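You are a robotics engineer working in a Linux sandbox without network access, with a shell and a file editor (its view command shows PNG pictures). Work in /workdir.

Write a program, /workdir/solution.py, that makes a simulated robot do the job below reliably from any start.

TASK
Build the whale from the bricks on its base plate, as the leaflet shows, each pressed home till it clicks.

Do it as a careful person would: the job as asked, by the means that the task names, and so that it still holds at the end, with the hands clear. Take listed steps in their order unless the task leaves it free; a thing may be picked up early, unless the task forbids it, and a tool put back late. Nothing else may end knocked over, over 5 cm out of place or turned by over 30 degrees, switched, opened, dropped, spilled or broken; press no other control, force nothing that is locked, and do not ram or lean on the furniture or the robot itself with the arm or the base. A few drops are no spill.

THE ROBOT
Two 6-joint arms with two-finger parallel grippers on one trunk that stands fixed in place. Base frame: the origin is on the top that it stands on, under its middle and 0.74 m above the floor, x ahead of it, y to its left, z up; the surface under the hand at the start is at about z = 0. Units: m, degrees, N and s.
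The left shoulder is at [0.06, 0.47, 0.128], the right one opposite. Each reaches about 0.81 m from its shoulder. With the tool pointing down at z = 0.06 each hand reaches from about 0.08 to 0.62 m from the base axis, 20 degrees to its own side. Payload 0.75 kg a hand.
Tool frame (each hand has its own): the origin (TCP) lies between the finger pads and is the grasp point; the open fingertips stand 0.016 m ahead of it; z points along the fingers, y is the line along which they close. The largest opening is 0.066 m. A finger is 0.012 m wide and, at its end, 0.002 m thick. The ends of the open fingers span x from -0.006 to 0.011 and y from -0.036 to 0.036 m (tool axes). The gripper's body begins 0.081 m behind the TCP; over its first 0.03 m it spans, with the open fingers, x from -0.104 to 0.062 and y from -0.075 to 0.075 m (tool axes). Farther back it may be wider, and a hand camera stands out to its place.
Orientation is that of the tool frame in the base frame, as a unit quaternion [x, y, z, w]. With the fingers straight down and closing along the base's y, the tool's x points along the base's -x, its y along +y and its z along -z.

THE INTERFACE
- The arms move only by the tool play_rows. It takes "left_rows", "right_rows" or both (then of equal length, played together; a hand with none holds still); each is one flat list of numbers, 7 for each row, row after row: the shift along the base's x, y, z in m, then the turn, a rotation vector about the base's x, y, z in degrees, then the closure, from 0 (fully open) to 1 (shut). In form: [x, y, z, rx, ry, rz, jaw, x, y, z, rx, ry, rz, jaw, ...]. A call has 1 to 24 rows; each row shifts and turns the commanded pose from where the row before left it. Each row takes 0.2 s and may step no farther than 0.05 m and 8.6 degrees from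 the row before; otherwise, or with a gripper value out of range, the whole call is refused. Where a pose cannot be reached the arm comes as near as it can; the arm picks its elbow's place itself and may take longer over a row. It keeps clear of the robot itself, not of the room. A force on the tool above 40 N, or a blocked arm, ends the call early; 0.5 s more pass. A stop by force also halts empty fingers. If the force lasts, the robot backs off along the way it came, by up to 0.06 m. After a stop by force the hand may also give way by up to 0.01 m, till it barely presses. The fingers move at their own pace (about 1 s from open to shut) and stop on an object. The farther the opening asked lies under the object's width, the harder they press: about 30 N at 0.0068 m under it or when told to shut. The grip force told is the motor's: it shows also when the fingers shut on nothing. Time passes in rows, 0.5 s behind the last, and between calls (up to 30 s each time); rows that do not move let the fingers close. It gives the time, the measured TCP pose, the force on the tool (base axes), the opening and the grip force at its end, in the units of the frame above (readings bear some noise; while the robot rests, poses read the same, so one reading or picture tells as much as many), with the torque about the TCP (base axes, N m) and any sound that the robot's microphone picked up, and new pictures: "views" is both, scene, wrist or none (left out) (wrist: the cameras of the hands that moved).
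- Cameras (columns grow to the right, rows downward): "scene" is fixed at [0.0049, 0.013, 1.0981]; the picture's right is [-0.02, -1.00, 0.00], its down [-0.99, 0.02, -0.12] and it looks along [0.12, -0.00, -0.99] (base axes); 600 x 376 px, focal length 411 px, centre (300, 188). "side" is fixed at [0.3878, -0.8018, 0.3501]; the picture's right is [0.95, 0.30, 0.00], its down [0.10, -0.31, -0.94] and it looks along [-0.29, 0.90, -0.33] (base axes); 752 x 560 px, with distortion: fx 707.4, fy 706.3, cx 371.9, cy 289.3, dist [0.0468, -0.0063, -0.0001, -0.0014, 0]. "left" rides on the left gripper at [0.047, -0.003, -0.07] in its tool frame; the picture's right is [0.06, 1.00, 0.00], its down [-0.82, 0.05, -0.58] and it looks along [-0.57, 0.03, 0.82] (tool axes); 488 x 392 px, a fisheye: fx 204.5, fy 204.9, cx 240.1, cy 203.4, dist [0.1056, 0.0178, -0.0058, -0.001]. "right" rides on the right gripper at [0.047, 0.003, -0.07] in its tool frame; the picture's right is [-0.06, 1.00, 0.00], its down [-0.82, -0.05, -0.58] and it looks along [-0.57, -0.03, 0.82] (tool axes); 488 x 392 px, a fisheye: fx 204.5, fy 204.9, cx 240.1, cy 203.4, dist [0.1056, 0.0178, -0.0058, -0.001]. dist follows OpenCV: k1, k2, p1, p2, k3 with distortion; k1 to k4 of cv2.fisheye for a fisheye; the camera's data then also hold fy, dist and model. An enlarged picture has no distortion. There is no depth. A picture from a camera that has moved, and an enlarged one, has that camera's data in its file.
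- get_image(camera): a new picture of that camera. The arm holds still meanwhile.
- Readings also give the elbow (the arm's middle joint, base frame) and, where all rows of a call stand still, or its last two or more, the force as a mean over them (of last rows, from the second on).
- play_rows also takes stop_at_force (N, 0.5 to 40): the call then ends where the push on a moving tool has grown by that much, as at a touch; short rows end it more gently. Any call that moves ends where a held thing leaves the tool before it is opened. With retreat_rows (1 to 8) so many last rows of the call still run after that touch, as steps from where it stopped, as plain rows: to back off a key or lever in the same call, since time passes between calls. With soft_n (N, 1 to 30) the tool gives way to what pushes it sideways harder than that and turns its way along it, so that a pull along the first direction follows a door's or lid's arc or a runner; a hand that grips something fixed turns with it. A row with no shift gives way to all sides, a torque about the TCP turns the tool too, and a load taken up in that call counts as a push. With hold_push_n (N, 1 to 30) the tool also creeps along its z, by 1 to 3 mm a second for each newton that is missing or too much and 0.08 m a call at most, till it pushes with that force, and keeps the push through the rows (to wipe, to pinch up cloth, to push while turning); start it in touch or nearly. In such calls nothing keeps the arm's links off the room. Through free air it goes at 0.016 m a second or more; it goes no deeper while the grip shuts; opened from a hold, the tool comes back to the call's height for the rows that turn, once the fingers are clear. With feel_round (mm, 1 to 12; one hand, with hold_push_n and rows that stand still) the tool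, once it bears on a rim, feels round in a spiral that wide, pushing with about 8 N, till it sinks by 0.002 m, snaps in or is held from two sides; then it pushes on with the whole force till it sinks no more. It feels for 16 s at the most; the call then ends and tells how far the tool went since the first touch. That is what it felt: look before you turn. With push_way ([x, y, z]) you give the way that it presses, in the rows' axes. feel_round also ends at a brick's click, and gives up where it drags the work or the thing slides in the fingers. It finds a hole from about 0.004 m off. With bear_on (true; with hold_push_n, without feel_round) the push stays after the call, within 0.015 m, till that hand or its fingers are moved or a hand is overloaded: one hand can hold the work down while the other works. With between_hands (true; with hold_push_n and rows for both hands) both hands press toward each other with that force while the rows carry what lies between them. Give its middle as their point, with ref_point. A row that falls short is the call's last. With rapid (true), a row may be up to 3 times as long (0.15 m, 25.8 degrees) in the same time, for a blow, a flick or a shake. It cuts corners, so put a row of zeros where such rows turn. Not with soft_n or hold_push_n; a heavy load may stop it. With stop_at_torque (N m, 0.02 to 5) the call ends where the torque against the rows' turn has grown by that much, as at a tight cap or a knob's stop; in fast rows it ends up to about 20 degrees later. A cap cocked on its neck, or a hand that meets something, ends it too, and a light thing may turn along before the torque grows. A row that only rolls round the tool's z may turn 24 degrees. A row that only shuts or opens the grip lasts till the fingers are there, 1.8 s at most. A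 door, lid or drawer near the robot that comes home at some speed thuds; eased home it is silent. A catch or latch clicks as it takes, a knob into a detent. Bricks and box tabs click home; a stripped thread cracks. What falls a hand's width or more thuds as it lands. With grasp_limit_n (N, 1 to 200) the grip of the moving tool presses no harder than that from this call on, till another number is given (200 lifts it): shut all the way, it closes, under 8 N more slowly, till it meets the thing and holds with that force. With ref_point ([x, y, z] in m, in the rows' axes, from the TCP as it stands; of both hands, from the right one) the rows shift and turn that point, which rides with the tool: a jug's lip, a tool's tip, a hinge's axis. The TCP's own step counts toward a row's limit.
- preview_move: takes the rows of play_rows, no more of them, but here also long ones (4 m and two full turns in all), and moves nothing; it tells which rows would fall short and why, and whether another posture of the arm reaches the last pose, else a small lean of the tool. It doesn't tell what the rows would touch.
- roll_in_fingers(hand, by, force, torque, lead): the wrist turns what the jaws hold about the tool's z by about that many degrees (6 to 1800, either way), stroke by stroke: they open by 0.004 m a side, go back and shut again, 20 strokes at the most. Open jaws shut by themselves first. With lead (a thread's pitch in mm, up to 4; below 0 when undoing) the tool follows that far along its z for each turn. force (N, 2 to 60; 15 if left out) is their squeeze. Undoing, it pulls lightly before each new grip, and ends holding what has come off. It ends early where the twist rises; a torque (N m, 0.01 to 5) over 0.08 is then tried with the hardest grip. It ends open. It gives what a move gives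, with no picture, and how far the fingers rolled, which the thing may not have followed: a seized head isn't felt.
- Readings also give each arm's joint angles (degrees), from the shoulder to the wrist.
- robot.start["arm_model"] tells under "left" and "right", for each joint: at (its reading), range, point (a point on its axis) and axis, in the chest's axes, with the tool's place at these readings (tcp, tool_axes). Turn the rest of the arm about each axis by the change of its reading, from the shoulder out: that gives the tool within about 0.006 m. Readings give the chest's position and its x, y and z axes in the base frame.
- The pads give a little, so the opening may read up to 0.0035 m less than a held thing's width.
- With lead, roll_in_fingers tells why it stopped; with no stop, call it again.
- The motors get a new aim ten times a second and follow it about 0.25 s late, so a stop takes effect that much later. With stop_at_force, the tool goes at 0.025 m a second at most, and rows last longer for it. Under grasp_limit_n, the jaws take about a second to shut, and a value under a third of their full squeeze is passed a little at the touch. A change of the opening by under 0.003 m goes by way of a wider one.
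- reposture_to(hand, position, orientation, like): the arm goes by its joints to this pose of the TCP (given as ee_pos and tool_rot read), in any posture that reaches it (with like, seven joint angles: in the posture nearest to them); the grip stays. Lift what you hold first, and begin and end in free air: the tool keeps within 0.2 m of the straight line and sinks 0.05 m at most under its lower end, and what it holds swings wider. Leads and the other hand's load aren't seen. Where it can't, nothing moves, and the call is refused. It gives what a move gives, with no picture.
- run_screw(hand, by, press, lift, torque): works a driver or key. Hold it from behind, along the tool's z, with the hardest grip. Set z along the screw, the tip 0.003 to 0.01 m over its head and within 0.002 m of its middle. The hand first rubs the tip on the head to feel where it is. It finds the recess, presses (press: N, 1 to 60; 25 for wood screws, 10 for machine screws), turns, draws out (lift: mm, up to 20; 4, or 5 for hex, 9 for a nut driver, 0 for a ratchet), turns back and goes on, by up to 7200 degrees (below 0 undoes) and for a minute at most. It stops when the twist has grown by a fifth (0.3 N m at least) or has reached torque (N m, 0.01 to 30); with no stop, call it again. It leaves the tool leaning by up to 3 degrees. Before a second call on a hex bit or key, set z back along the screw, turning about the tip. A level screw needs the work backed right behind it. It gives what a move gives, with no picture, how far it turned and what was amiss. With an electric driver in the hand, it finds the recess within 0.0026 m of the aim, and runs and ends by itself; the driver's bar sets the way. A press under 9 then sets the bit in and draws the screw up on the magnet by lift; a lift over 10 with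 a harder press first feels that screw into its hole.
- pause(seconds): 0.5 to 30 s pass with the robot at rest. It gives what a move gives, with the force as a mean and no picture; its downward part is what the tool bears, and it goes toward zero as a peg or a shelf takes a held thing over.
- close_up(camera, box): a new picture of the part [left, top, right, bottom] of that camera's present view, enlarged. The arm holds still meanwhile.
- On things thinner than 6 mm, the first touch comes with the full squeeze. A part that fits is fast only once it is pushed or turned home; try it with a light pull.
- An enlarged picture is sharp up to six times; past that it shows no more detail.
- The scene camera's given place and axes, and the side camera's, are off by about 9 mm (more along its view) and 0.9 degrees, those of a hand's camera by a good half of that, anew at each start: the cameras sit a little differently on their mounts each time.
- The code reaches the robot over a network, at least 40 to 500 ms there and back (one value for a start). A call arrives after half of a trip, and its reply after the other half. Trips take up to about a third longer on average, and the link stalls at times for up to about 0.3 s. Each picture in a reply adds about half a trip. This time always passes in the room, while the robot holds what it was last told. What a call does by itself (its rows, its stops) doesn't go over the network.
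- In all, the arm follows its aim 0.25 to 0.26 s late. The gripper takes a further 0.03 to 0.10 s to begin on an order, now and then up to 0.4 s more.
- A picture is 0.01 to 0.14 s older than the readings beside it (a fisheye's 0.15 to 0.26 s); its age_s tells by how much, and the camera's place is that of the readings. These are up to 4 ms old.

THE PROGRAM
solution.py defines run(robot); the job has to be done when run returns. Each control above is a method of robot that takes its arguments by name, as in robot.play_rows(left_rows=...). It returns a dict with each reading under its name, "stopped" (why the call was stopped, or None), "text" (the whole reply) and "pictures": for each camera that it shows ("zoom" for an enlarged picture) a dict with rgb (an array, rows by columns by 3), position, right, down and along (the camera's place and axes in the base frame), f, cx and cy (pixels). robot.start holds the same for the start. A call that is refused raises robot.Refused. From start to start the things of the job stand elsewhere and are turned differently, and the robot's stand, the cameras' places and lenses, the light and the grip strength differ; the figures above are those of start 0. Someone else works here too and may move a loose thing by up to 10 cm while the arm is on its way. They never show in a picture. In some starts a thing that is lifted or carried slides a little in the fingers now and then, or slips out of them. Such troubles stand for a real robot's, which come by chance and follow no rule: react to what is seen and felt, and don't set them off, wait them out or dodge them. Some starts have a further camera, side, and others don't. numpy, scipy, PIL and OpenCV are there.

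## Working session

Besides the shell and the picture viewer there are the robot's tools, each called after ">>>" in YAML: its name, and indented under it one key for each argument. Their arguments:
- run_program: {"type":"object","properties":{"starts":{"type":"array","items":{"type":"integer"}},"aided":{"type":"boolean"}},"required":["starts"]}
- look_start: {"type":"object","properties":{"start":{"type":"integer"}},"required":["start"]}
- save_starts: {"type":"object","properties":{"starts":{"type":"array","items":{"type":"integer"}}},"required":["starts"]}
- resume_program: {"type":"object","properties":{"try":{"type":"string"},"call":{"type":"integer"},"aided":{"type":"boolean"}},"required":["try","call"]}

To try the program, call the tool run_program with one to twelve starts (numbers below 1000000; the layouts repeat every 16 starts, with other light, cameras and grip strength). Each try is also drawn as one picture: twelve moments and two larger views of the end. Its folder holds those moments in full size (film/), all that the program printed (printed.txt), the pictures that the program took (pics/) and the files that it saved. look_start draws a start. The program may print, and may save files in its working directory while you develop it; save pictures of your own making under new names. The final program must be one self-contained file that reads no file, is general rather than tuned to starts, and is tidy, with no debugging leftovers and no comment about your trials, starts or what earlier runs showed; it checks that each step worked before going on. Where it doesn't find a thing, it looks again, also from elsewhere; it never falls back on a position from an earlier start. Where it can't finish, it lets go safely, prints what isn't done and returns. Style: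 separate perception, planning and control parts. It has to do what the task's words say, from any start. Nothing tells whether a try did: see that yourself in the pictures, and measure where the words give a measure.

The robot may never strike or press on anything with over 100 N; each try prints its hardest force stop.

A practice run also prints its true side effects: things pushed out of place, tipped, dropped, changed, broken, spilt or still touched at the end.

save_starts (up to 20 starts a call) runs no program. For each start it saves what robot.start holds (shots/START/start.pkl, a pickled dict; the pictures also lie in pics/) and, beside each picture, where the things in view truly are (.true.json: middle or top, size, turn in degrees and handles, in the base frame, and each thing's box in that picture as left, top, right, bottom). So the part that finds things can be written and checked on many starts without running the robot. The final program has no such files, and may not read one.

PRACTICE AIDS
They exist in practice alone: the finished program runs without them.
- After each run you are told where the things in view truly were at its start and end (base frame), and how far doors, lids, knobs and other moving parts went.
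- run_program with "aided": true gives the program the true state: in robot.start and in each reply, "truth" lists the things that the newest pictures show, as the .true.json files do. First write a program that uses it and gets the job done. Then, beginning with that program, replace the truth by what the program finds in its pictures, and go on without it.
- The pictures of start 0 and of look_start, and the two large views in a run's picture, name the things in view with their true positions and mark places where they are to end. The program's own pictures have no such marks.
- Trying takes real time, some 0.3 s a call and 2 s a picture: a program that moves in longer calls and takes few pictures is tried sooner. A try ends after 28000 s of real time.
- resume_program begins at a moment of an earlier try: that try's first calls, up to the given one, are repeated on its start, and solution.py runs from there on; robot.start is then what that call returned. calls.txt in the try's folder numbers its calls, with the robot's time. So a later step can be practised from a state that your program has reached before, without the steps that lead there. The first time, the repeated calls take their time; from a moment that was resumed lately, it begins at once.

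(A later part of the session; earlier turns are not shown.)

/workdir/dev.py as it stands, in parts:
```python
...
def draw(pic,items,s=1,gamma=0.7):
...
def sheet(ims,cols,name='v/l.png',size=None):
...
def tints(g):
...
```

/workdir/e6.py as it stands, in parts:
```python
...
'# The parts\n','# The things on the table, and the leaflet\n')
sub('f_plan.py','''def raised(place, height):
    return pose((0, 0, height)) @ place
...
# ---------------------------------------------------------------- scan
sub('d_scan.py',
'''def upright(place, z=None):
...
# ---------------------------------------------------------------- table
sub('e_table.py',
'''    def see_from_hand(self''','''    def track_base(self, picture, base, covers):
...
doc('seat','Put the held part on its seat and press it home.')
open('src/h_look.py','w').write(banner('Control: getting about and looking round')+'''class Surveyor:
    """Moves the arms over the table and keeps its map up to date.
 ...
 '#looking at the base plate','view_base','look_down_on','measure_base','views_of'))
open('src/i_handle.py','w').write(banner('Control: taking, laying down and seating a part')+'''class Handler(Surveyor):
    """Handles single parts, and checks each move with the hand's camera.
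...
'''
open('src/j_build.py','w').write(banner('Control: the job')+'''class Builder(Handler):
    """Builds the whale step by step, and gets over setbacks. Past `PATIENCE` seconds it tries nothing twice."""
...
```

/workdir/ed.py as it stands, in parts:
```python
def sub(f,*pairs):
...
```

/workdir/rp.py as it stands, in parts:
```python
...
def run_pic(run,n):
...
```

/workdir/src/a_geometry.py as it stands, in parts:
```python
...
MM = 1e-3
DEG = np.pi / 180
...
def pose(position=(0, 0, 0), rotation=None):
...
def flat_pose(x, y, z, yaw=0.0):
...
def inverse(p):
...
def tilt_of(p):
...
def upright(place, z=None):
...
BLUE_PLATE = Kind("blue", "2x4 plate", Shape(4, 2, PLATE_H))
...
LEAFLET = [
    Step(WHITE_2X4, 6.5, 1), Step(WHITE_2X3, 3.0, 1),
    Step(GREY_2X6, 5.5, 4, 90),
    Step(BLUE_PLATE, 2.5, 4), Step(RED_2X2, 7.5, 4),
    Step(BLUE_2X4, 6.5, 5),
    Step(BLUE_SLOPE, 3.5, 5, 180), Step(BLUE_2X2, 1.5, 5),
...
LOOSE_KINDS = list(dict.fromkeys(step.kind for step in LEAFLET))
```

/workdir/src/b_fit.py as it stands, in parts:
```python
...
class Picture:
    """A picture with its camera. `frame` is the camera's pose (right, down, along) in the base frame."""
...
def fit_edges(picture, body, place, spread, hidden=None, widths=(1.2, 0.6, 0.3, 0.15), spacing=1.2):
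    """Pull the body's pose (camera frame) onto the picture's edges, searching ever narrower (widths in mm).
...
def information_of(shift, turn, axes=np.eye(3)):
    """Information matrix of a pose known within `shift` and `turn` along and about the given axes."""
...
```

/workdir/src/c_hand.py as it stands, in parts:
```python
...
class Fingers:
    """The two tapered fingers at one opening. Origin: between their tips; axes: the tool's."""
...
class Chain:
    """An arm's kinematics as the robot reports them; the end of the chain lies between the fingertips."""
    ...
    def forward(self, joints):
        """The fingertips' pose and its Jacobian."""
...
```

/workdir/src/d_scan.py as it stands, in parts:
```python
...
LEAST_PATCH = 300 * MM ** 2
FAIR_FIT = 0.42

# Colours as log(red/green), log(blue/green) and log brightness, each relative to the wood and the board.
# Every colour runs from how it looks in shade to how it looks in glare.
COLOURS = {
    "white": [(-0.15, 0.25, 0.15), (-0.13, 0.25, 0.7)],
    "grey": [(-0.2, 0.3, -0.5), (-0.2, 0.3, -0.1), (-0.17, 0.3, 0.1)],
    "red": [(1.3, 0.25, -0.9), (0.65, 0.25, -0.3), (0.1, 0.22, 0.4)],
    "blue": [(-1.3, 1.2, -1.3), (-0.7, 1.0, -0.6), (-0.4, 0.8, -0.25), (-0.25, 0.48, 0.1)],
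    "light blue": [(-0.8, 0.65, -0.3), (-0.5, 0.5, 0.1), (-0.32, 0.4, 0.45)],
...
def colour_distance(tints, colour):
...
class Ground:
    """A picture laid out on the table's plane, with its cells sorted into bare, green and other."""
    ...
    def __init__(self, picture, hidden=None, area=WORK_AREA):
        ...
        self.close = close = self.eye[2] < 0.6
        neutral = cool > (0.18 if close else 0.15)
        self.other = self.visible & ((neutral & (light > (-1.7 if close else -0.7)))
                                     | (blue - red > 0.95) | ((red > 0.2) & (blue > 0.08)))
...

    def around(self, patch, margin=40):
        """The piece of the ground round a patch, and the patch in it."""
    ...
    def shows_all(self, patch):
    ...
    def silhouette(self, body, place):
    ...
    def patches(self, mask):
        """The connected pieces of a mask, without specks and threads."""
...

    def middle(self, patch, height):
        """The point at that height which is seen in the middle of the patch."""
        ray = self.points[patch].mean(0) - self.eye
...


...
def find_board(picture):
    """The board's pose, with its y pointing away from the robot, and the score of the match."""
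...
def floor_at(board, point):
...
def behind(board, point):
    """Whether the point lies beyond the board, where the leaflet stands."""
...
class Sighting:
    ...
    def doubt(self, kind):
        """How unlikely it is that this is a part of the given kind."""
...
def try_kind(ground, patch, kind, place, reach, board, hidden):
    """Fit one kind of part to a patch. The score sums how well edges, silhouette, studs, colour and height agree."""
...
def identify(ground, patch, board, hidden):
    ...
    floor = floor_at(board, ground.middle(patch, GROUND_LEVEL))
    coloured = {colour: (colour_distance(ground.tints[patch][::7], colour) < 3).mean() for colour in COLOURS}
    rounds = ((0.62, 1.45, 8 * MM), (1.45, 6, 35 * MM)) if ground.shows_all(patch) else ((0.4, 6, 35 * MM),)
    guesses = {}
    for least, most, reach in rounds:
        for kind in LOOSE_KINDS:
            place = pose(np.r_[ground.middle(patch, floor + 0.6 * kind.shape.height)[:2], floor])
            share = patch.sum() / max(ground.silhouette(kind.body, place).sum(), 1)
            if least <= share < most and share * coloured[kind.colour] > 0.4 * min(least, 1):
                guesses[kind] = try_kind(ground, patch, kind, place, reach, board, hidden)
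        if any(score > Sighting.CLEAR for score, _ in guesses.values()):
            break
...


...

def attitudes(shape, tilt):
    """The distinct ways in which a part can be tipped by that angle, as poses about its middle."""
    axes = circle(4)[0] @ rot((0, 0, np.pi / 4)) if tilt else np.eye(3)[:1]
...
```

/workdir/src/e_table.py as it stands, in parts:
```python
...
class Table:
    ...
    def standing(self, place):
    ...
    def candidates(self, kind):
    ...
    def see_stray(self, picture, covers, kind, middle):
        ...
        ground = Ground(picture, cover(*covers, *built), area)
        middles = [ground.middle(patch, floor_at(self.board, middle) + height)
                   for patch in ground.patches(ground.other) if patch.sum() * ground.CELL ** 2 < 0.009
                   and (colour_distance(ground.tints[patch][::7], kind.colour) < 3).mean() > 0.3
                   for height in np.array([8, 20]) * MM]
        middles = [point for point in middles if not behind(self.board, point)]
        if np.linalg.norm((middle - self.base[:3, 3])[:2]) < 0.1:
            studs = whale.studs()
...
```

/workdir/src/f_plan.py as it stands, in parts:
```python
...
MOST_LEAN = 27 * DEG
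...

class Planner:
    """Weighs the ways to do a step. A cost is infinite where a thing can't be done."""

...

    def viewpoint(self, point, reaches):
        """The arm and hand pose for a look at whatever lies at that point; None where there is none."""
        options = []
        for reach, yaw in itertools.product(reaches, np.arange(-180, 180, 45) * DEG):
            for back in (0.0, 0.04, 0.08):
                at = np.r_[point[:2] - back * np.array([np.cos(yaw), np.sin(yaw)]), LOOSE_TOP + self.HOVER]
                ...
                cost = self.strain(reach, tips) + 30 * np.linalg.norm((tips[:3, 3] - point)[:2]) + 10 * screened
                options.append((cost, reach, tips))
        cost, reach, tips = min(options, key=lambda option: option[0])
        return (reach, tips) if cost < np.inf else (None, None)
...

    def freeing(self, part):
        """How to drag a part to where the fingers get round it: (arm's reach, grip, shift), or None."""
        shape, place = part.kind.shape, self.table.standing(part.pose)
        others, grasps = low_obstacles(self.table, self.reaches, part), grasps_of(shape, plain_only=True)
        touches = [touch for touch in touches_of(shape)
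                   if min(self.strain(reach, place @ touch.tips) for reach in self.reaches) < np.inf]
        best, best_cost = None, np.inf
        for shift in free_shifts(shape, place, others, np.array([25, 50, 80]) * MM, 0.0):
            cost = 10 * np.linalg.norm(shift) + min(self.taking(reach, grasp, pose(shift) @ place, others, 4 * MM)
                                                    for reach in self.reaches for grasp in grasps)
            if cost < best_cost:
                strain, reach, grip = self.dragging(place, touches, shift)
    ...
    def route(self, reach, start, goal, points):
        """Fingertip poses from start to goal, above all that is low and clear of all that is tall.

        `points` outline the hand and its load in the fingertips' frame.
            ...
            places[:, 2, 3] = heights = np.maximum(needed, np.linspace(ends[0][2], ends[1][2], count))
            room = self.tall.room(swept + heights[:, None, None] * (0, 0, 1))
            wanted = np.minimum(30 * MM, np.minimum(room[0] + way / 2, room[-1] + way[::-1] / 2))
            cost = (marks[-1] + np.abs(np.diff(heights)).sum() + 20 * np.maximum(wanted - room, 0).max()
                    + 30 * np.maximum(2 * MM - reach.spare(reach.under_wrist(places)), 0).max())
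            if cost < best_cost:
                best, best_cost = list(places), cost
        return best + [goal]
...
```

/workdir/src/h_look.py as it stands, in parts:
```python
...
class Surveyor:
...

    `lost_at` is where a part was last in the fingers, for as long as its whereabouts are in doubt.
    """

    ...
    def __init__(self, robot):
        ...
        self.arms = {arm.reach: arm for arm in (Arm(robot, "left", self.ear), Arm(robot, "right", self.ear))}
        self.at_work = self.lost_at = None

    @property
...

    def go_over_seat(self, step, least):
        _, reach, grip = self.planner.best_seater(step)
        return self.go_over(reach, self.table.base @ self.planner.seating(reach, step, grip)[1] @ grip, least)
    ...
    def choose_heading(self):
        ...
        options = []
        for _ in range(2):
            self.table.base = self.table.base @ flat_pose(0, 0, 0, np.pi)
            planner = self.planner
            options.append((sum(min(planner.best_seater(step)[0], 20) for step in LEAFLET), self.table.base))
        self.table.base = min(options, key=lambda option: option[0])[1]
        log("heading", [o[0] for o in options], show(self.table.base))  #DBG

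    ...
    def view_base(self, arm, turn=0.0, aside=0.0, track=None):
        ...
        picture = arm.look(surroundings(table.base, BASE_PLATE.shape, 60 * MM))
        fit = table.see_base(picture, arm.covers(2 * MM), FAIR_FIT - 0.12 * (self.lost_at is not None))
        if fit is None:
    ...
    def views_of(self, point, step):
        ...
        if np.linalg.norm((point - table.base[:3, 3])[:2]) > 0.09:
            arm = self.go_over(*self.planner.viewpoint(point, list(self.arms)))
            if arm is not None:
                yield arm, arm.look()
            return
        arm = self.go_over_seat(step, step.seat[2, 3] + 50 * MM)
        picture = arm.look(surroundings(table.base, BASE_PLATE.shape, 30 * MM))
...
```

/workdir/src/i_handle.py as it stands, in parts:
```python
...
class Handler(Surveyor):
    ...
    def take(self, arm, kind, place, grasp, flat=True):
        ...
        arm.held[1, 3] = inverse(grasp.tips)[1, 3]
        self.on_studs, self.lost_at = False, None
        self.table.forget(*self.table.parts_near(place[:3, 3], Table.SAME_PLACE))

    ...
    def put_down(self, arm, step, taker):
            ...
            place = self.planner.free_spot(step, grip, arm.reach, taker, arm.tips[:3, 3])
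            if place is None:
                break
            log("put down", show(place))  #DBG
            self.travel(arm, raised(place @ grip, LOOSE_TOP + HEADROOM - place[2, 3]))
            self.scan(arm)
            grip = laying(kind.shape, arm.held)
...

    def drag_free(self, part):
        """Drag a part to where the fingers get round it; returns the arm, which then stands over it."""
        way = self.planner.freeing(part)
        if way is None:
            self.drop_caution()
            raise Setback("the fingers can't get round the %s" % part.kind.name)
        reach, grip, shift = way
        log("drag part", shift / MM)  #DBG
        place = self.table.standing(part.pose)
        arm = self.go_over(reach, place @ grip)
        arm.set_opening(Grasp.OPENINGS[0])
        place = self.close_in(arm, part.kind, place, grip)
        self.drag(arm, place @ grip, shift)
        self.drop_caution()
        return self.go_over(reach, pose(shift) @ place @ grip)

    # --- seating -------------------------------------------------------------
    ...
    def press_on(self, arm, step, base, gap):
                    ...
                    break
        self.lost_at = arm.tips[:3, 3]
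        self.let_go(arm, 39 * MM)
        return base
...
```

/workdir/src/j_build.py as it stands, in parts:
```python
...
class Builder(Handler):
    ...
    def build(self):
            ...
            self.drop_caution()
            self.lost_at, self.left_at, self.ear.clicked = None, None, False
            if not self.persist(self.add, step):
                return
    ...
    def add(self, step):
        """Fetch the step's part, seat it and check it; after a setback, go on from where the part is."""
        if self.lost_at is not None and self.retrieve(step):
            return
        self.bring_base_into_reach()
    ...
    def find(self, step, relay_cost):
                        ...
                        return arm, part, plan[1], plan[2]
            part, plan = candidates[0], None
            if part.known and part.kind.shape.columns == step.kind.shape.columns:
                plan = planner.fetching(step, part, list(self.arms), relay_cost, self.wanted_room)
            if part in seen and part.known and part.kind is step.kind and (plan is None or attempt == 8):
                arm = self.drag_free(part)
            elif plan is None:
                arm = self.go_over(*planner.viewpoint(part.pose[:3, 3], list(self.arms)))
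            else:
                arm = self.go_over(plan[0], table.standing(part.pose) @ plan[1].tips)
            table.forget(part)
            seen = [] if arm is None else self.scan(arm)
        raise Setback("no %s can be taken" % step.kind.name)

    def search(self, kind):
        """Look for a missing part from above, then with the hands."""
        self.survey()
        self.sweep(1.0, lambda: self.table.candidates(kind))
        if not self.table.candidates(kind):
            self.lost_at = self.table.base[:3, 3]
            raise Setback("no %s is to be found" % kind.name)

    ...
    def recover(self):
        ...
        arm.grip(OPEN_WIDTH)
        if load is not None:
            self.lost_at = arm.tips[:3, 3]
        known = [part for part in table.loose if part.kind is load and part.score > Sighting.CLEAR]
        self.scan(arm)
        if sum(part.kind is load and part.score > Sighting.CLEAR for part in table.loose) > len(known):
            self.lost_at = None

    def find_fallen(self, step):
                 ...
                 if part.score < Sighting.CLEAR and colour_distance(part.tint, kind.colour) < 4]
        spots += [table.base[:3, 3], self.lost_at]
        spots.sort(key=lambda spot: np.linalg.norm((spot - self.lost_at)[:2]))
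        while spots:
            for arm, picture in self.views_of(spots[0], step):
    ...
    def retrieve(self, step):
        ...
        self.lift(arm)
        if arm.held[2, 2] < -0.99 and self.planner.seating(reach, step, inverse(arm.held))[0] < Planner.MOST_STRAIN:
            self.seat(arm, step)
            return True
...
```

View /workdir/runs/030_start94/film.png

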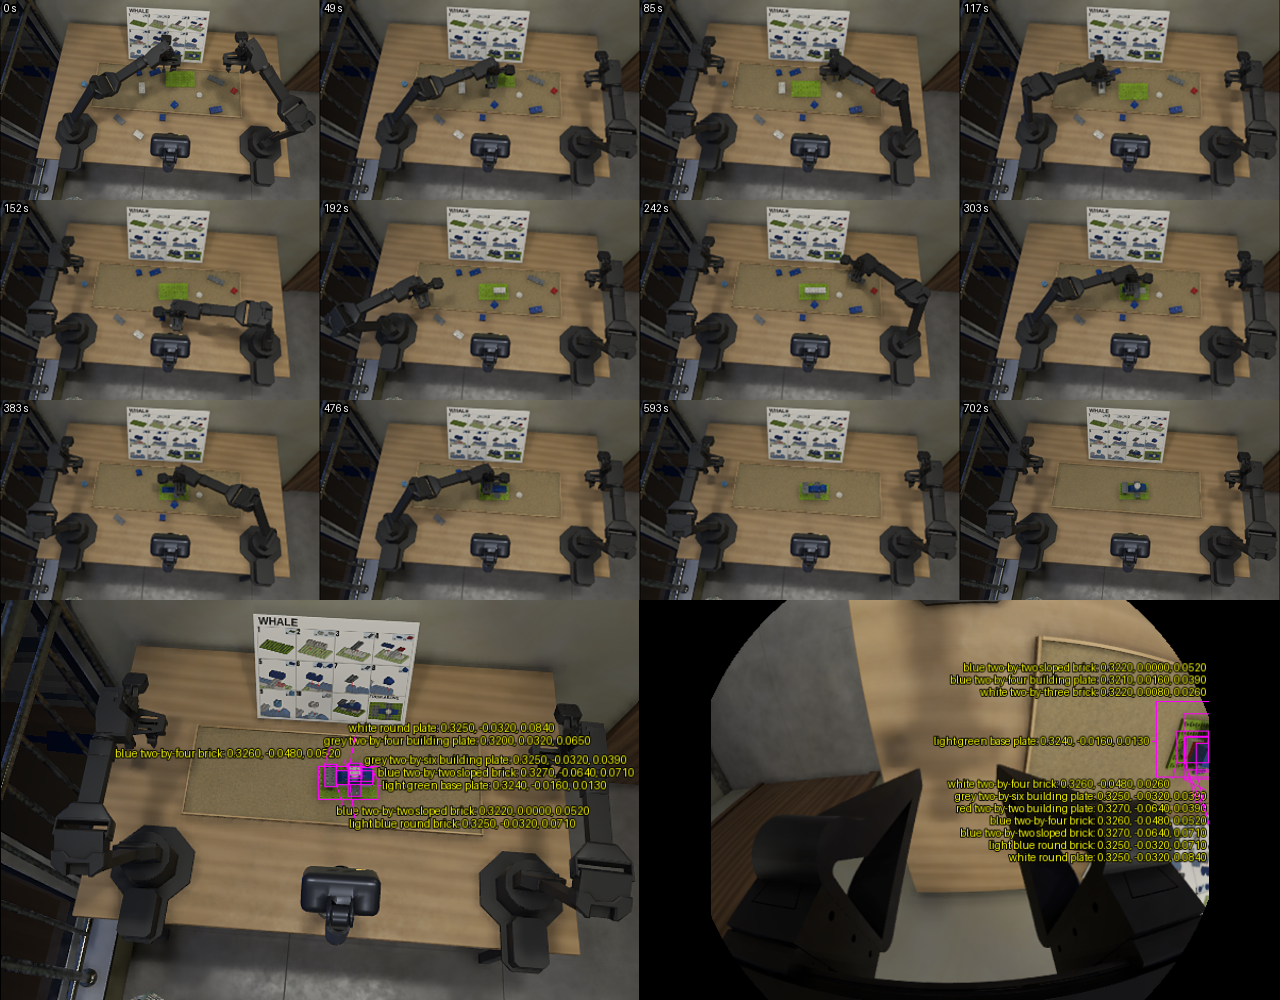

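```bash
cd /workdir && cp -r src src_030 && cat ed.py | head -30 && python3 - <<'E'
import pickle,glob,numpy as np
from dev import *
for f in sorted(glob.glob('shots/*/start.pkl'))[:20:3]:
    s=pickle.load(open(f,'rb')); print(f,Chain(s,'left').shoulder*1000,Chain(s,'right').shoulder*1000)
E
cat > e7.py <<'E'
from ed import *
sub('d_scan.py',
'''FAIR_FIT = 0.42
''','''FAIR_FIT = 0.42
ARM_FEET, FOOT_RADIUS = np.array([(0.06, 0.47), (0.06, -0.47)]), 0.102
''',
'''        neutral = cool > (0.18 if close else 0.15)
''','''        on_foot = np.linalg.norm(self.points[..., None, :2] - ARM_FEET, axis=3).min(2) < FOOT_RADIUS
        neutral = (cool > (0.18 if close else 0.15)) & ~on_foot
''',
'''    def middle(self, patch, height):
''','''    def coloured(self, patch, colour):
        """The cells of the patch that have that colour."""
        cells = patch.copy()
        cells[patch] = colour_distance(self.tints[patch], colour) < 3
        return cells

    def middle(self, patch, height):
''',
'''    coloured = {colour: (colour_distance(ground.tints[patch][::7], colour) < 3).mean() for colour in COLOURS}
    rounds = ((0.62, 1.45, 8 * MM), (1.45, 6, 35 * MM)) if ground.shows_all(patch) else ((0.4, 6, 35 * MM),)
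    guesses = {}
    for least, most, reach in rounds:
        for kind in LOOSE_KINDS:
            place = pose(np.r_[ground.middle(patch, floor + 0.6 * kind.shape.height)[:2], floor])
            share = patch.sum() / max(ground.silhouette(kind.body, place).sum(), 1)
            if least <= share < most and share * coloured[kind.colour] > 0.4 * min(least, 1):
                guesses[kind] = try_kind(ground, patch, kind, place, reach, board, hidden)
''','''    coloured = {colour: ground.coloured(patch, colour) for colour in COLOURS}
    rounds = ((0.62, 1.45, True), (1.15, 6, False)) if ground.shows_all(patch) else ((0.4, 6, False),)
    guesses = {}

    def place_in(cells, shape):
        return pose(np.r_[ground.middle(cells, floor + 0.6 * shape.height)[:2], floor])

    for least, most, alone in rounds:
        for kind in LOOSE_KINDS:
            size = max(ground.silhouette(kind.body, place_in(patch, kind.shape)).sum(), 1)
            if least <= patch.sum() / size < most and coloured[kind.colour].sum() > 0.4 * min(least, 1) * size:
                cells, reach = (patch, 8 * MM) if alone else (coloured[kind.colour], 35 * MM)
                guess = try_kind(ground, patch, kind, place_in(cells, kind.shape), reach, board, hidden)
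                guesses[kind] = max(guess, guesses.get(kind, guess), key=lambda item: item[0])
''',
'''def attitudes(shape, tilt):
''','''def spots_of(ground, kind, floor):
    """Where the middle of a fallen part may be: in each patch of its colour, or all along a patch that is too large."""
    footprint, spots = 4 * np.prod(kind.shape.half), []
    for patch in ground.patches(ground.other):
        cells = ground.coloured(patch, kind.colour)
        area, own = patch.sum() * ground.CELL ** 2, cells.sum() * ground.CELL ** 2
        if area < 0.009 and own > 0.3 * min(area, footprint):
            pieces = [cells]
            if own > 1.8 * footprint:
                points = ground.points[cells] - ground.points[cells].mean(0)
                along = ground.points @ np.linalg.eigh(points.T @ points)[1][:, -1]
                pieces += [cells & (along < np.percentile(along[cells], 40)),
                           cells & (along > np.percentile(along[cells], 60))]
            spots += [ground.middle(piece, floor + height) for piece in pieces for height in (8 * MM, 20 * MM)]
    return spots


def attitudes(shape, tilt):
''')
sub('e_table.py',
'''        middles = [ground.middle(patch, floor_at(self.board, middle) + height)
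                   for patch in ground.patches(ground.other) if patch.sum() * ground.CELL ** 2 < 0.009
                   and (colour_distance(ground.tints[patch][::7], kind.colour) < 3).mean() > 0.3
                   for height in np.array([8, 20]) * MM]
        middles = [point for point in middles if not behind(self.board, point)]
''','''        middles = [spot for spot in spots_of(ground, kind, floor_at(self.board, middle))
                   if not behind(self.board, spot)]
''')
sub('f_plan.py',
'''    def viewpoint(self, point, reaches):
        """The arm and hand pose for a look at whatever lies at that point; None where there is none."""
        options = []
        for reach, yaw in itertools.product(reaches, np.arange(-180, 180, 45) * DEG):
''','''    def viewpoint(self, point, vantages):
        """The arm's reach and hand pose for a look at that point, if possible not from one of the earlier vantages."""
        options = []
        for reach, yaw in itertools.product(self.reaches, np.arange(-180, 180, 45) * DEG):
''',
'''                options.append((cost, reach, tips))
''','''                stale = sum(want_of(np.linalg.norm(eye - vantage), 0.1) for vantage in vantages)
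                options.append((cost + 3 * stale, reach, tips))
''',
'''    def freeing(self, part):
        """How to drag a part to where the fingers get round it: (arm's reach, grip, shift), or None."""
        shape, place = part.kind.shape, self.table.standing(part.pose)
        others, grasps = low_obstacles(self.table, self.reaches, part), grasps_of(shape, plain_only=True)
        touches = [touch for touch in touches_of(shape)
                   if min(self.strain(reach, place @ touch.tips) for reach in self.reaches) < np.inf]
        best, best_cost = None, np.inf
        for shift in free_shifts(shape, place, others, np.array([25, 50, 80]) * MM, 0.0):
            cost = 10 * np.linalg.norm(shift) + min(self.taking(reach, grasp, pose(shift) @ place, others, 4 * MM)
                                                    for reach in self.reaches for grasp in grasps)
''','''    def freeing(self, shape, place):
        """How to drag a part to where the fingers get round it: (arm's reach, grip, shift), or None."""
        grasps = grasps_of(shape, plain_only=True)
        touches = [touch for touch in touches_of(shape) if tilt_of(place) < MOST_LEAN
                   and min(self.strain(reach, place @ touch.tips) for reach in self.reaches) < np.inf]
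        best, best_cost = None, np.inf
        for shift in free_shifts(shape, raised(place, 2 * MM), self.low, np.array([25, 50, 80]) * MM, 0.0):
            there = self.table.standing(pose(shift) @ place)
            cost = 10 * np.linalg.norm(shift) + min(self.taking(reach, grasp, there, self.low, 4 * MM)
                                                    for reach in self.reaches for grasp in grasps)
''',
'''        """Fingertip poses from start to goal, above all that is low and clear of all that is tall.
''','''        """Fingertip poses from start to goal, above all that is low, clear of all that is tall and of the arm's foot.
''',
'''            room = self.tall.room(swept + heights[:, None, None] * (0, 0, 1))
            wanted = np.minimum(30 * MM, np.minimum(room[0] + way / 2, room[-1] + way[::-1] / 2))
            cost = (marks[-1] + np.abs(np.diff(heights)).sum() + 20 * np.maximum(wanted - room, 0).max()
                    + 30 * np.maximum(2 * MM - reach.spare(reach.under_wrist(places)), 0).max())
''','''            room = self.tall.room(swept + heights[:, None, None] * (0, 0, 1))
            radius = np.linalg.norm((path - reach.shoulder)[:, :2], axis=1)
            cost = (marks[-1] + np.abs(np.diff(heights)).sum() + 20 * shortfall(room, 30 * MM, way)
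                    + 4 * shortfall(radius, 0.22, way)
                    + 30 * np.maximum(2 * MM - reach.spare(reach.under_wrist(places)), 0).max())
''',
'''class Planner:
''','''def shortfall(clearances, enough, way):
    """How much clearance is missing at the worst spot of a route; near its ends no more is asked than they allow."""
    wanted = np.minimum(clearances[0] + way / 2, clearances[-1] + way[::-1] / 2)
    return np.maximum(np.minimum(wanted, enough) - clearances, 0).max()


class Planner:
''')
sub('h_look.py',
'''    `lost_at` is where a part was last in the fingers, for as long as its whereabouts are in doubt.
''','''    `lost` tells that the whereabouts of the part in work are in doubt, and `last_seen` is where it was last seen
    or held. `vantages` are the places from which it has been looked for.
''',
'''        self.at_work = self.lost_at = None
''','''        self.at_work = self.last_seen = None
        self.lost, self.vantages = False, []
''',
'''    def go_over_seat(self, step, least):
''','''    def go_to_see(self, point):
        """Bring a hand to where its camera shows that point, each time from another side; returns the arm or None."""
        arm = self.go_over(*self.planner.viewpoint(point, self.vantages))
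        if arm is not None:
            self.vantages.append(arm.camera[:3, 3])
        return arm

    def go_over_seat(self, step, least):
''',
'''FAIR_FIT - 0.12 * (self.lost_at is not None))''','''FAIR_FIT - 0.12 * self.lost)''',
'''            arm = self.go_over(*self.planner.viewpoint(point, list(self.arms)))
            if arm is not None:
                yield arm, arm.look()
            return
''','''            for _ in range(2):
                arm = self.go_to_see(point)
                if arm is not None:
                    yield arm, arm.look()
            return
''')
sub('i_handle.py',
'''        self.on_studs, self.lost_at = False, None
''','''        self.on_studs = self.lost = False
''',
'''    def drag_free(self, part):
        """Drag a part to where the fingers get round it; returns the arm, which then stands over it."""
        way = self.planner.freeing(part)
        if way is None:
            self.drop_caution()
            raise Setback("the fingers can't get round the %s" % part.kind.name)
        reach, grip, shift = way
        log("drag part", shift / MM)  #DBG
        place = self.table.standing(part.pose)
        arm = self.go_over(reach, place @ grip)
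        arm.set_opening(Grasp.OPENINGS[0])
        place = self.close_in(arm, part.kind, place, grip)
        self.drag(arm, place @ grip, shift)
        self.drop_caution()
        return self.go_over(reach, pose(shift) @ place @ grip)
''','''    def drag_free(self, kind, place, flat=True):
        """Drag the part at `place` to where the fingers get round it; returns the arm, which then stands over it."""
        way = self.planner.freeing(kind.shape, place)
        self.drop_caution()
        if way is None:
            raise Setback("the fingers can't get round the %s" % kind.name)
        reach, grip, shift = way
        log("drag part", shift / MM)  #DBG
        arm = self.go_over(reach, place @ grip)
        arm.set_opening(Grasp.OPENINGS[0])
        place = self.close_in(arm, kind, place, grip, flat)
        self.last_seen = place[:3, 3] + shift
        self.drag(arm, place @ grip, shift)
        return self.go_over(reach, pose(shift) @ place @ grip)
''',
'''        self.lost_at = arm.tips[:3, 3]
''','''        self.lost, self.last_seen = True, arm.tips[:3, 3]
''')
sub('j_build.py',
'''            self.lost_at, self.left_at, self.ear.clicked = None, None, False
''','''            self.lost = self.ear.clicked = False
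            self.last_seen, self.left_at, self.vantages = self.table.base[:3, 3], None, []
''',
'''        if self.lost_at is not None and self.retrieve(step):
''','''        if self.lost and self.retrieve(step):
''',
'''            part, plan = candidates[0], None
            if part.known and part.kind.shape.columns == step.kind.shape.columns:
                plan = planner.fetching(step, part, list(self.arms), relay_cost, self.wanted_room)
            if part in seen and part.known and part.kind is step.kind and (plan is None or attempt == 8):
                arm = self.drag_free(part)
            elif plan is None:
                arm = self.go_over(*planner.viewpoint(part.pose[:3, 3], list(self.arms)))
            else:
                arm = self.go_over(plan[0], table.standing(part.pose) @ plan[1].tips)
            table.forget(part)
            seen = [] if arm is None else self.scan(arm)
        raise Setback("no %s can be taken" % step.kind.name)
''','''            part, plan = candidates[0], None
            if part.known and part.kind.shape.columns == step.kind.shape.columns:
                plan = planner.fetching(step, part, list(self.arms), relay_cost, self.wanted_room)
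            if part.kind is step.kind:
                self.last_seen = part.pose[:3, 3]
            table.forget(part)
            if part in seen and part.known and part.kind is step.kind and (plan is None or attempt == 8):
                arm = self.drag_free(part.kind, table.standing(part.pose))
            elif plan is None:
                arm = self.go_to_see(part.pose[:3, 3])
            else:
                arm = self.go_over(plan[0], table.standing(part.pose) @ plan[1].tips)
            seen = [] if arm is None else self.scan(arm)
        self.lost = True
        raise Setback("no %s can be taken" % step.kind.name)
''',
'''            self.lost_at = self.table.base[:3, 3]
''','''            self.lost = True
''',
'''        if load is not None:
            self.lost_at = arm.tips[:3, 3]
''','''        if load is not None:
            self.lost, self.last_seen = True, arm.tips[:3, 3]
''',
'''> len(known):
            self.lost_at = None
''','''> len(known):
            self.lost = False
''',
'''        spots += [table.base[:3, 3], self.lost_at]
        spots.sort(key=lambda spot: np.linalg.norm((spot - self.lost_at)[:2]))
''','''        spots += [table.base[:3, 3], self.last_seen]
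        spots.sort(key=lambda spot: np.linalg.norm((spot - self.last_seen)[:2]))
''',
'''        if place is None:
            self.lost_at = None
            return self.ear.clicked
''','''        if place is None:
            self.lost = False
            return self.ear.clicked
        self.last_seen = place[:3, 3]
''',
'''        if way is None:
            raise Setback("the fallen %s can't be taken" % step.kind.name)
''','''        if way is None:
            self.scan(self.drag_free(step.kind, place, flat=False))
            return False
''',
'''        if arm.held[2, 2] < -0.99 and self.planner.seating(reach, step, inverse(arm.held))[0] < Planner.MOST_STRAIN:
''','''        strain = self.planner.seating(reach, step, inverse(arm.held))[0]
        if on_base and arm.held[2, 2] < -0.99 and strain < Planner.MOST_STRAIN:
''')
E
python3 e7.py && python3 lint.py; grep -n "lost_at" src/*.py; OMP_NUM_THREADS=1 python3 t44.py | grep -v patch
```

```text
def sub(f,*pairs):
    f='/workdir/src/'+f;s=open(f).read()
    for a,b in zip(pairs[::2],pairs[1::2]):
        assert s.count(a)==1,(f,s.count(a),a)
        s=s.replace(a,b)
    open(f,'w').write(s)
def between(f,a,b,new):
    f='/workdir/src/'+f;s=open(f).read();i=s.index(a);j=s.index(b,i+1) if b else len(s)
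    open(f,'w').write(s[:i]+new+s[j:])
shots/0/start.pkl [ 59.81 470.12 128.  ] [  60.19 -469.88  128.  ]
shots/11/start.pkl [ 59.9 470.  128. ] [  59.9 -470.   128. ]
shots/14/start.pkl [ 60.1 470.1 128. ] [  60.1 -469.9  128. ]
shots/3/start.pkl [ 59.51 470.02 128.2 ] [  59.89 -469.98  128.2 ]
shots/6/start.pkl [ 59.71 470.12 128.  ] [  60.09 -469.88  128.  ]
shots/9/start.pkl [ 59.9 470.1 128.1] [  59.9 -469.9  128.1]
unused arg edges _eye
unused arg edges _spacing
undefined set()
no docstring: []
2660 lines
030_start92 (340 41 0.0 y-88 t0.0)
148 blue 2x4 plate 1.70 (151 64 -1.8 y88 t0.9) {'blue 2x4 plate': np.float64(1.7), 'blue 2x4 brick': np.float64(0.72), 'red 2x2 plate': np.float64(1.2), 'blue sloped brick': np.float64(0.96), 'blue 2x2 brick': np.float64(0.76), 'light blue round brick': np.float64(0.4), 'white round plate': np.float64(0.58)}
148 red 2x2 plate 1.59 (132 114 -2.0 y33 t0.5) {'red 2x2 plate': np.float64(1.59)}
153 ~white round plate 1.24 (66 237 1.6 y37 t0.2) {'red 2x2 plate': np.float64(0.82), 'white round plate': np.float64(1.24)}
153 ~blue sloped brick 1.52 (160 206 -2.5 y-73 t0.4) {'blue 2x4 plate': np.float64(0.87), 'blue 2x4 brick': np.float64(0.53), 'blue sloped brick': np.float64(1.52), 'blue 2x2 brick': np.float64(1.22), 'light blue round brick': np.float64(0.25), 'white round plate': np.float64(0.28)}
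153 blue 2x4 plate 1.24 (148 81 -4.7 y87 t2.3) {'blue 2x4 plate': np.float64(1.24), 'blue 2x4 brick': np.float64(0.5), 'red 2x2 plate': np.float64(0.84), 'blue sloped brick': np.float64(0.7), 'blue 2x2 brick': np.float64(0.73), 'light blue round brick': np.float64(0.35)}
201 blue sloped brick 1.65 (157 185 -3.2 y-71 t1.2) {'blue sloped brick': np.float64(1.65), 'blue 2x2 brick': np.float64(1.33), 'light blue round brick': np.float64(0.95)}
201 blue 2x4 plate 1.57 (149 63 -1.9 y88 t1.7) {'blue 2x4 plate': np.float64(1.57), 'blue 2x4 brick': np.float64(0.83), 'red 2x2 plate': np.float64(0.79), 'blue sloped brick': np.float64(1.0), 'blue 2x2 brick': np.float64(0.87), 'white round plate': np.float64(0.58)}
201 red 2x2 plate 1.24 (129 114 -1.0 y33 t0.9) {'red 2x2 plate': np.float64(1.24)}
030_start91 (332 33 0.0 y-90 t0.0)
182 blue 2x4 plate 0.83 (188 401 3.2 y29 t0.9) {'white 2x4 brick': np.float64(-0.23), 'white 2x3 brick': np.float64(-0.1), 'grey 2x6 plate': np.float64(-0.28), 'blue 2x4 plate': np.float64(0.83), 'red 2x2 plate': np.float64(-0.34), 'blue 2x4 brick': np.float64(0.75), 'blue sloped brick': np.float64(0.72), 'blue 2x2 brick': np.float64(0.65), 'grey 2x4 plate': np.float64(0.02), 'light blue round brick': np.float64(0.38), 'white round plate': np.float64(-0.35)}
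186 ~white 2x4 brick 1.68 (313 356 3.1 y78 t3.8) {'white 2x4 brick': np.float64(1.68), 'white 2x3 brick': np.float64(1.52), 'grey 2x6 plate': np.float64(0.74), 'blue 2x4 plate': np.float64(0.56), 'red 2x2 plate': np.float64(0.74), 'blue 2x4 brick': np.float64(0.99), 'blue sloped brick': np.float64(0.25), 'blue 2x2 brick': np.float64(0.44), 'grey 2x4 plate': np.float64(1.31), 'light blue round brick': np.float64(1.04), 'white round plate': np.float64(0.95)}
```

```bash
cd /workdir && cat src/b_fit.py | sed -n 60,181p; cat > t46.py <<'E'
from rp import *
def board_of(run):
    p,d=run_pic(run,4); b,s=find_board(p); return upright(b,0.0)
run='030_start92';board=board_of(run);ims=[]
for n in (153,176):
    p,d=run_pic(run,n); mid=np.array((0.149,0.069))
    g=Ground(p,None,[mid-0.19,mid+0.19])
    patch=max(g.patches(g.other),key=np.sum); piece,pa=g.around(patch)
    own=piece.coloured(pa,'blue'); print(own.sum(),pa.sum(),piece.middle(own,0.004))
    for reach in (8*MM,35*MM):
        s,place=try_kind(piece,pa,BLUE_PLATE,pose(np.r_[piece.middle(own,0.004)[:2],0]),reach,board,None)
        f=fit_edges(p,BLUE_PLATE.body,inverse(p.frame)@place,information_of(8*MM,5*DEG),None)
        print(reach,s,show(place),f.score,show(p.frame@f.pose))
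        ims.append(draw(p,[(BLUE_PLATE.body,inverse(p.frame)@place,None)])[250:650,150:550])
sheet(ims,4)
E
OMP_NUM_THREADS=1 python3 t46.py
```

```text
        self.information, self.kind_scores = information, kind_scores
        self.rivalled = False


def visible_edges(picture, body, place, hidden, spacing):
    points, tangents, kinds = body.edges(inverse(place)[:3, 3], spacing)
    seen = apply(place, points)
    keep = picture.contains(picture.project(seen), 3)
    if hidden is not None:
        keep[keep] = ~hidden(seen[keep])
    return points[keep], tangents[keep], kinds[keep]


def edge_candidates(picture, pixels, normals, reach, blur):
    """Along each normal: the offsets of the picture's edges and how much each one counts."""
    steps = np.arange(-np.ceil(reach) - 1, np.ceil(reach) + 1.01, 0.5 if reach < 5 else 1.0)
    grid = pixels[:, None] + steps[:, None] * normals[:, None]
    gx, gy = (sample(g, grid) for g in picture.gradients(blur))
    nx, ny = normals[:, None, :1].astype(np.float32), normals[:, None, 1:].astype(np.float32)
    across = np.sqrt(((gx * nx + gy * ny) ** 2).sum(2))
    along = np.sqrt(((gx * ny - gy * nx) ** 2).sum(2))
    left, middle, right = across[:, :-2], across[:, 1:-1], across[:, 2:]
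    peak = (middle > left) & (middle >= right)
    shift = 0.5 * (left - right) / np.minimum(left + right - 2 * middle, -1e-9)
    clean = np.maximum(middle - 1.5 * along[:, 1:-1], 0)
    strength = np.where(peak, clean ** 2 / (clean ** 2 + WEAK_EDGE ** 2), 0)
    strength *= np.sqrt(middle / (across.max(1, keepdims=True) + 1e-9))
    return steps[1:-1] + np.clip(shift, -1, 1) * (steps[1] - steps[0]), strength


def fit_edges(picture, body, place, spread, hidden=None, widths=(1.2, 0.6, 0.3, 0.15), spacing=1.2):
    """Pull the body's pose (camera frame) onto the picture's edges, searching ever narrower (widths in mm).

    `spread` is the 6x6 information of the given pose; `hidden` tells which points other things cover.
    """
    prior = place
    scale = picture.focal[0] / np.linalg.norm(place[:3, 3]) * MM
    for width in widths:
        sigma = max(width * scale, 0.6)
        points, tangents, kinds = visible_edges(picture, body, place, hidden, spacing * MM)
        if len(points) < 20:
            return Fit(place)
        seen = apply(place, points)
        pixels = picture.project(seen)
        normals = unit(picture.project(seen + 1e-4 * tangents @ place[:3, :3].T) - pixels) @ [[0, 1], [-1, 0]]
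        offsets, strength = edge_candidates(picture, pixels, normals, 3 * sigma, 1.0 if sigma < 2.5 else 1.5)
        slope = np.stack([((picture.project(seen + 1e-5 * axis) - pixels) * normals).sum(1) / 1e-5
                          for axis in np.eye(3)], 1)
        jacobian = np.c_[slope, np.cross(seen - place[:3, 3], slope)]
        moved, away = np.zeros(6), difference(place, prior)
        for _ in range(10):
            miss = offsets - (jacobian @ moved)[:, None]
            match = strength * np.exp(-0.5 * (miss / sigma) ** 2)
            share = match / (match.sum(1, keepdims=True) + 0.25)
            weight = 1 / (2.0 * sigma) ** 2
            information = weight * (jacobian.T * share.sum(1)) @ jacobian
            moved += np.linalg.solve(information + spread,
                                     weight * jacobian.T @ (share * miss).sum(1) - spread @ (away + moved))
        place = nudged(place, moved)
    best = match.max(1)
    kind_scores = [best[kinds == k].mean() if (kinds == k).any() else 0.0 for k in range(3)]
    return Fit(place, best.mean(), len(best), information, kind_scores)


def information_of(shift, turn, axes=np.eye(3)):
    """Information matrix of a pose known within `shift` and `turn` along and about the given axes."""
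    out = np.zeros((6, 6))
    out[:3, :3] = (axes / np.broadcast_to(shift, 3) ** 2) @ axes.T
    out[3:, 3:] = (axes / np.broadcast_to(turn, 3) ** 2) @ axes.T
    return out


def direction_field(image):
    """Edge directions of a picture as a two-channel field, alike for either polarity."""
    tone = np.log(cv2.GaussianBlur(image.astype(np.float32), (0, 0), 0.8) + 12)
    gx, gy = (cv2.Sobel(tone, cv2.CV_32F, *d, scale=1 / 8) for d in ((1, 0), (0, 1)))
    xx, yy, xy = (gx * gx).sum(2), (gy * gy).sum(2), (gx * gy).sum(2)
    norm = xx + yy + (2 * WEAK_EDGE) ** 2
    return np.dstack([(xx - yy) / norm, 2 * xy / norm])


def search_edges(picture, body, place, level, reach, yaws, lifts=(0.0,), hidden=None, cell=0.6 * MM, keep=3):
    """Best poses of the body, slid up to `reach` in its plane, turned by `yaws` and raised by `lifts`.

    The picture is laid out on the plane `level` above the body's foot and matched with the body's edges.
    """
    eye = inverse(place)[:3, 3]
    radius = 1.1 * np.linalg.norm(body.corners()[:, :2], axis=1).max() + 8 * MM
    inner, slide = int(radius / cell), int(reach / cell)
    axis = np.arange(-inner - slide, inner + slide + 1) * cell
    ground = apply(place, np.dstack([*np.meshgrid(axis, axis), np.full((len(axis),) * 2, level)]))
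    pixels = picture.project(ground)
    scale = picture.focal[0] / np.linalg.norm(place[:3, 3]) * cell
    source = cv2.GaussianBlur(picture.rgb, (0, 0), 0.35 * scale) if scale > 1.5 else picture.rgb
    field = direction_field(sample(source, pixels))
    valid = picture.contains(pixels)
    if hidden is not None:
        coarse = ground[::3, ::3]
        covered = hidden(coarse.reshape(-1, 3)).reshape(coarse.shape[:2])
        valid &= ~np.repeat(np.repeat(covered, 3, 0), 3, 1)[:len(axis), :len(axis)]
    field = cv2.GaussianBlur(field * valid[..., None], (0, 0), 0.7)
    found = []
    for yaw in yaws:
        turn = flat_pose(0, 0, 0, yaw)
        points, tangents, _ = body.edges(apply(inverse(turn), eye), 1.5 * cell)
        for lift in lifts:
            nearer = unit(eye) * lift
            a, b = (apply(turn, p) + nearer - eye for p in (points, points + 1e-4 * tangents))
            a, b = (eye[:2] + v[:, :2] * (level - eye[2]) / v[:, 2:] for v in (a, b))
            t = unit(b - a)
            index = np.clip(np.round(a / cell).astype(int) + inner, 0, 2 * inner)
            template = np.zeros((2 * inner + 1, 2 * inner + 1, 2), np.float32)
            np.add.at(template, (index[:, 1], index[:, 0]),
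                      np.c_[t[:, 1] ** 2 - t[:, 0] ** 2, -2 * t[:, 0] * t[:, 1]] / len(a))
            scores = cv2.matchTemplate(field, template, cv2.TM_CCORR)
            for _ in range(min(keep, 2)):
                _, score, _, at = cv2.minMaxLoc(scores)
                shift = np.r_[(np.array(at) - slide) * cell, 0] * (1 - nearer[2] / (eye[2] - level))
                found.append((score, place @ pose(shift + nearer) @ turn))
                cv2.circle(scores, at, int(4 * MM / cell), -1.0, -1)
    found.sort(key=lambda item: -item[0])
    return found[:keep]
1154 1738 [0.15 0.08 0.  ]
0.008 1.2409521195466038 (148 81 -4.7 y87 t2.3) 0.4933478608183379 (148 81 -4.8 y87 t3.9)
0.035 1.2409521195466038 (148 81 -4.7 y87 t2.3) 0.4933478608183379 (148 81 -4.8 y87 t3.9)
1148 1748 [0.15 0.08 0.  ]
0.008 1.2834677937176842 (148 81 -3.7 y87 t2.1) 0.4997624697672757 (148 81 -4.1 y87 t3.6)
0.035 1.2834677937176842 (148 81 -3.7 y87 t2.1) 0.4997624697672757 (148 81 -4.1 y87 t3.6)
```

View /workdir/v/l.png

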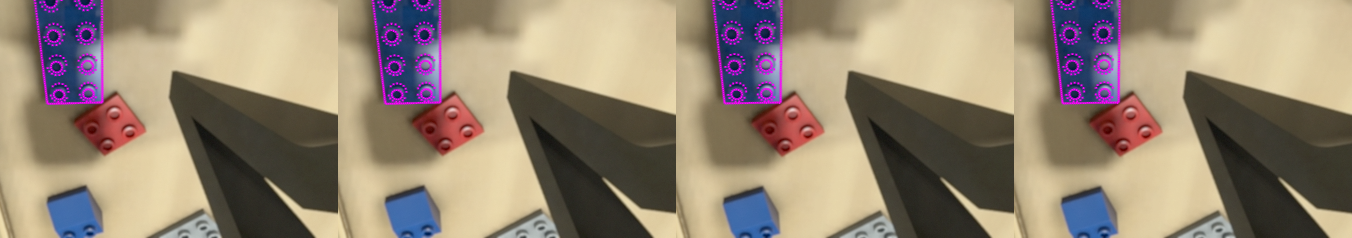

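```bash
cd /workdir && cat t11.py | head -40; cat > t47.py <<'E'
from rp import *
import pickle
start=pickle.load(open('shots/11/start.pkl','rb'))
reaches=[Reach(Chain(start,s)) for s in ('left','right')]
ch=Chain(start,'left'); mount=inverse(ch.forward(ch.home)[0]) @ Picture(start['pictures']['left']).frame
def board_of(run):
    p,d=run_pic(run,4); b,s=find_board(p); return upright(b,0.0)
for run,ns,mid in (('030_start91',(182,186),(0.215,0.36,0.07)),('030_start92',(153,),(0.13,0.05,0.07))):
    T=Table();T.board=board_of(run);T.base=flat_pose(0.35,0.0,0.008,np.pi/2);T.built=LEAFLET[:3]
    for n in ns:
        p,d=run_pic(run,n);t=time.time()
        place=T.see_stray(p,[(Fingers(0.066),inverse(mount),4*MM)],BLUE_PLATE,np.array(mid))
        print(n,show(place),STATE['log'][-1],time.time()-t)
        if place is not None:
            P=Planner(T,reaches);t=time.time()
            w=P.rescuing(BLUE_PLATE.shape,place);print(' rescue',w and show(place@w[1].tips),time.time()-t)
            w=P.freeing(BLUE_PLATE.shape,place);print(' free',w and (show(place@w[1]),w[2]),time.time()-t)
T=Table();T.board=board_of('030_start91');T.base=flat_pose(0.35,0.0,0.008,np.pi/2);P=Planner(T,reaches)
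for s,y in (((0.19,0.55),0.3),((0.2,0.45),0),((0.1,0.28),-1.5),((0.08,0.28),-1.5)):
    a=hand_down(*s,0.05,y);b=hand_down(0.33,0,0.06,-1.57)
    r=P.route(reaches[0],a,b,hand_points(0.032));print([tuple((q[:2,3]*1000).round().astype(int).tolist()) for q in r[::3]])
E
OMP_NUM_THREADS=1 python3 t47.py
```

```text
from dev import *
import json
def truth_table(k):
    T=[]
    files=[pickle.load(open(f,'rb')) for f in glob.glob(f'runs/017_start{k+16}/log.pkl')]
    things=[t for L in files for t in L['truth']+L['start']['truth']]
    for f in glob.glob(f'shots/{k}/pics/*.true.json'): things+=json.load(open(f))['things']
    for t in things:
        if all(np.hypot(*(np.array(t['centre'][:2])-u['centre'][:2]))>.01 or t['name']!=u['name'] for u in T): T.append(t)
    S=pickle.load(open(f'shots/{k}/start.pkl','rb'))
    tb=Table()
    b=[t for t in T if 'board' in t['name']]
    tb.board=flat_pose(*b[0]['centre'][:2],0,b[0]['yaw']*DEG) if b else upright(find_board(Picture(S['pictures']['scene']))[0],0)
    for t in T:
        if 'base' in t['name']: tb.base=flat_pose(*t['centre'][:2],.008,t['yaw']*DEG)
        elif any(w in t['name'] for w in ('brick','plate')): tb.note(kind_of(t['name']),flat_pose(*t['centre'][:2],t['foot_top_z'][0],t['yaw']*DEG))
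    return tb,[Reach(Chain(S,s)) for s in ('left','right')]
if __name__=='__main__':
  for k in range(16):
    tb,R=truth_table(k);t0=time.time();opts=[]
    for _ in range(2):
        tb.base=tb.base@flat_pose(0,0,0,np.pi);P=Planner(tb,R);opts.append((sum(min(P.best_seater(s)[0],20) for s in LEAFLET),tb.base))
    tb.base=min(opts,key=lambda o:o[0])[1];o='%2d n%d %.1f:'%(k,len(tb.loose),min(o[0] for o in opts))
    sh=Planner(tb,R).better_place_for_base(LEAFLET,.03)
    if sh is not None: o+=str(sh*1e3);tb.base=pose(sh)@tb.base
    o+='%.1f'%max(Planner(tb,R).best_seater(s)[0] for s in LEAFLET)
    for s in LEAFLET:
        P=Planner(tb,R);c=[p for p in tb.loose if p.kind is s.kind]
        if not c: o+=' none';tb.built.append(s);continue
        p=c[0];pl=P.fetching(s,p,R,1.3,.002)
        if pl is None: o+=' [BLOCKED %s]'%s.kind.name
        else:
            room=pl[1].fit_in(tb.standing(p.pose),low_obstacles(tb,R,p))
            o+=' %s%s%s'%('LR'[R.index(pl[0])],'' if pl[2] else '>' if pl[1].plain else '>!','' if room>.005 else '(%.1f)'%(room*1e3))
            tb.forget(p)
            if not pl[2]:
                P=Planner(tb,R);f=P.free_spot(s,pl[1].tips,pl[0],P.best_seater(s)[1],p.pose[:3,3])
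                if f is None: o+='NOSPOT'
        tb.forget(p);tb.built.append(s)
    print(o,'t%.0f'%(time.time()-t0))
182 (189 401 6.8 y-151 t16.7)     0 stray 0.55 (189 401 6.8 y-151 t16.7) 6 [((0,), 0.48, 380), ((20,), 0.55, 381)] 4.687688827514648
 rescue None 0.024555683135986328
 free None 0.08229303359985352
186 (314 357 15.4 y78 t9.4)     0 stray 0.61 (314 357 15.4 y78 t9.4) 4 [((0,), 0.61, 314)] 1.0909011363983154
 rescue (313 357 18.6 y-102 t8.9) 0.05856204032897949
 free ('(313 357 21.7 y-12 t9.4)', array([-0.02,  0.02,  0.  ])) 3.9759771823883057
153 (148 81 -4.5 y87 t4.2)     0 stray 0.52 (148 81 -4.5 y87 t4.2) 4 [((0,), 0.52, 481), ((20,), 0.52, 481), ((40, 90), 0.52, 481), ((65,), 0.52, 481)] 10.981226444244385
 rescue (148 81 2.7 y-93 t2.7) 0.01482391357421875
 free ('(148 81 1.9 y-63 t4.2)', array([ 0.01, -0.02,  0.  ])) 5.081209182739258
[(190, 550), (236, 492), (282, 435), (303, 367), (309, 294), (314, 220), (319, 147), (325, 73), (330, 0)]
[(200, 450), (228, 381), (251, 311), (269, 239), (287, 167), (306, 96), (324, 24)]
[(100, 280), (146, 224), (192, 168), (238, 112), (284, 56), (330, 0)]
[(80, 280), (127, 228), (174, 175), (221, 122), (268, 70), (314, 18)]
```

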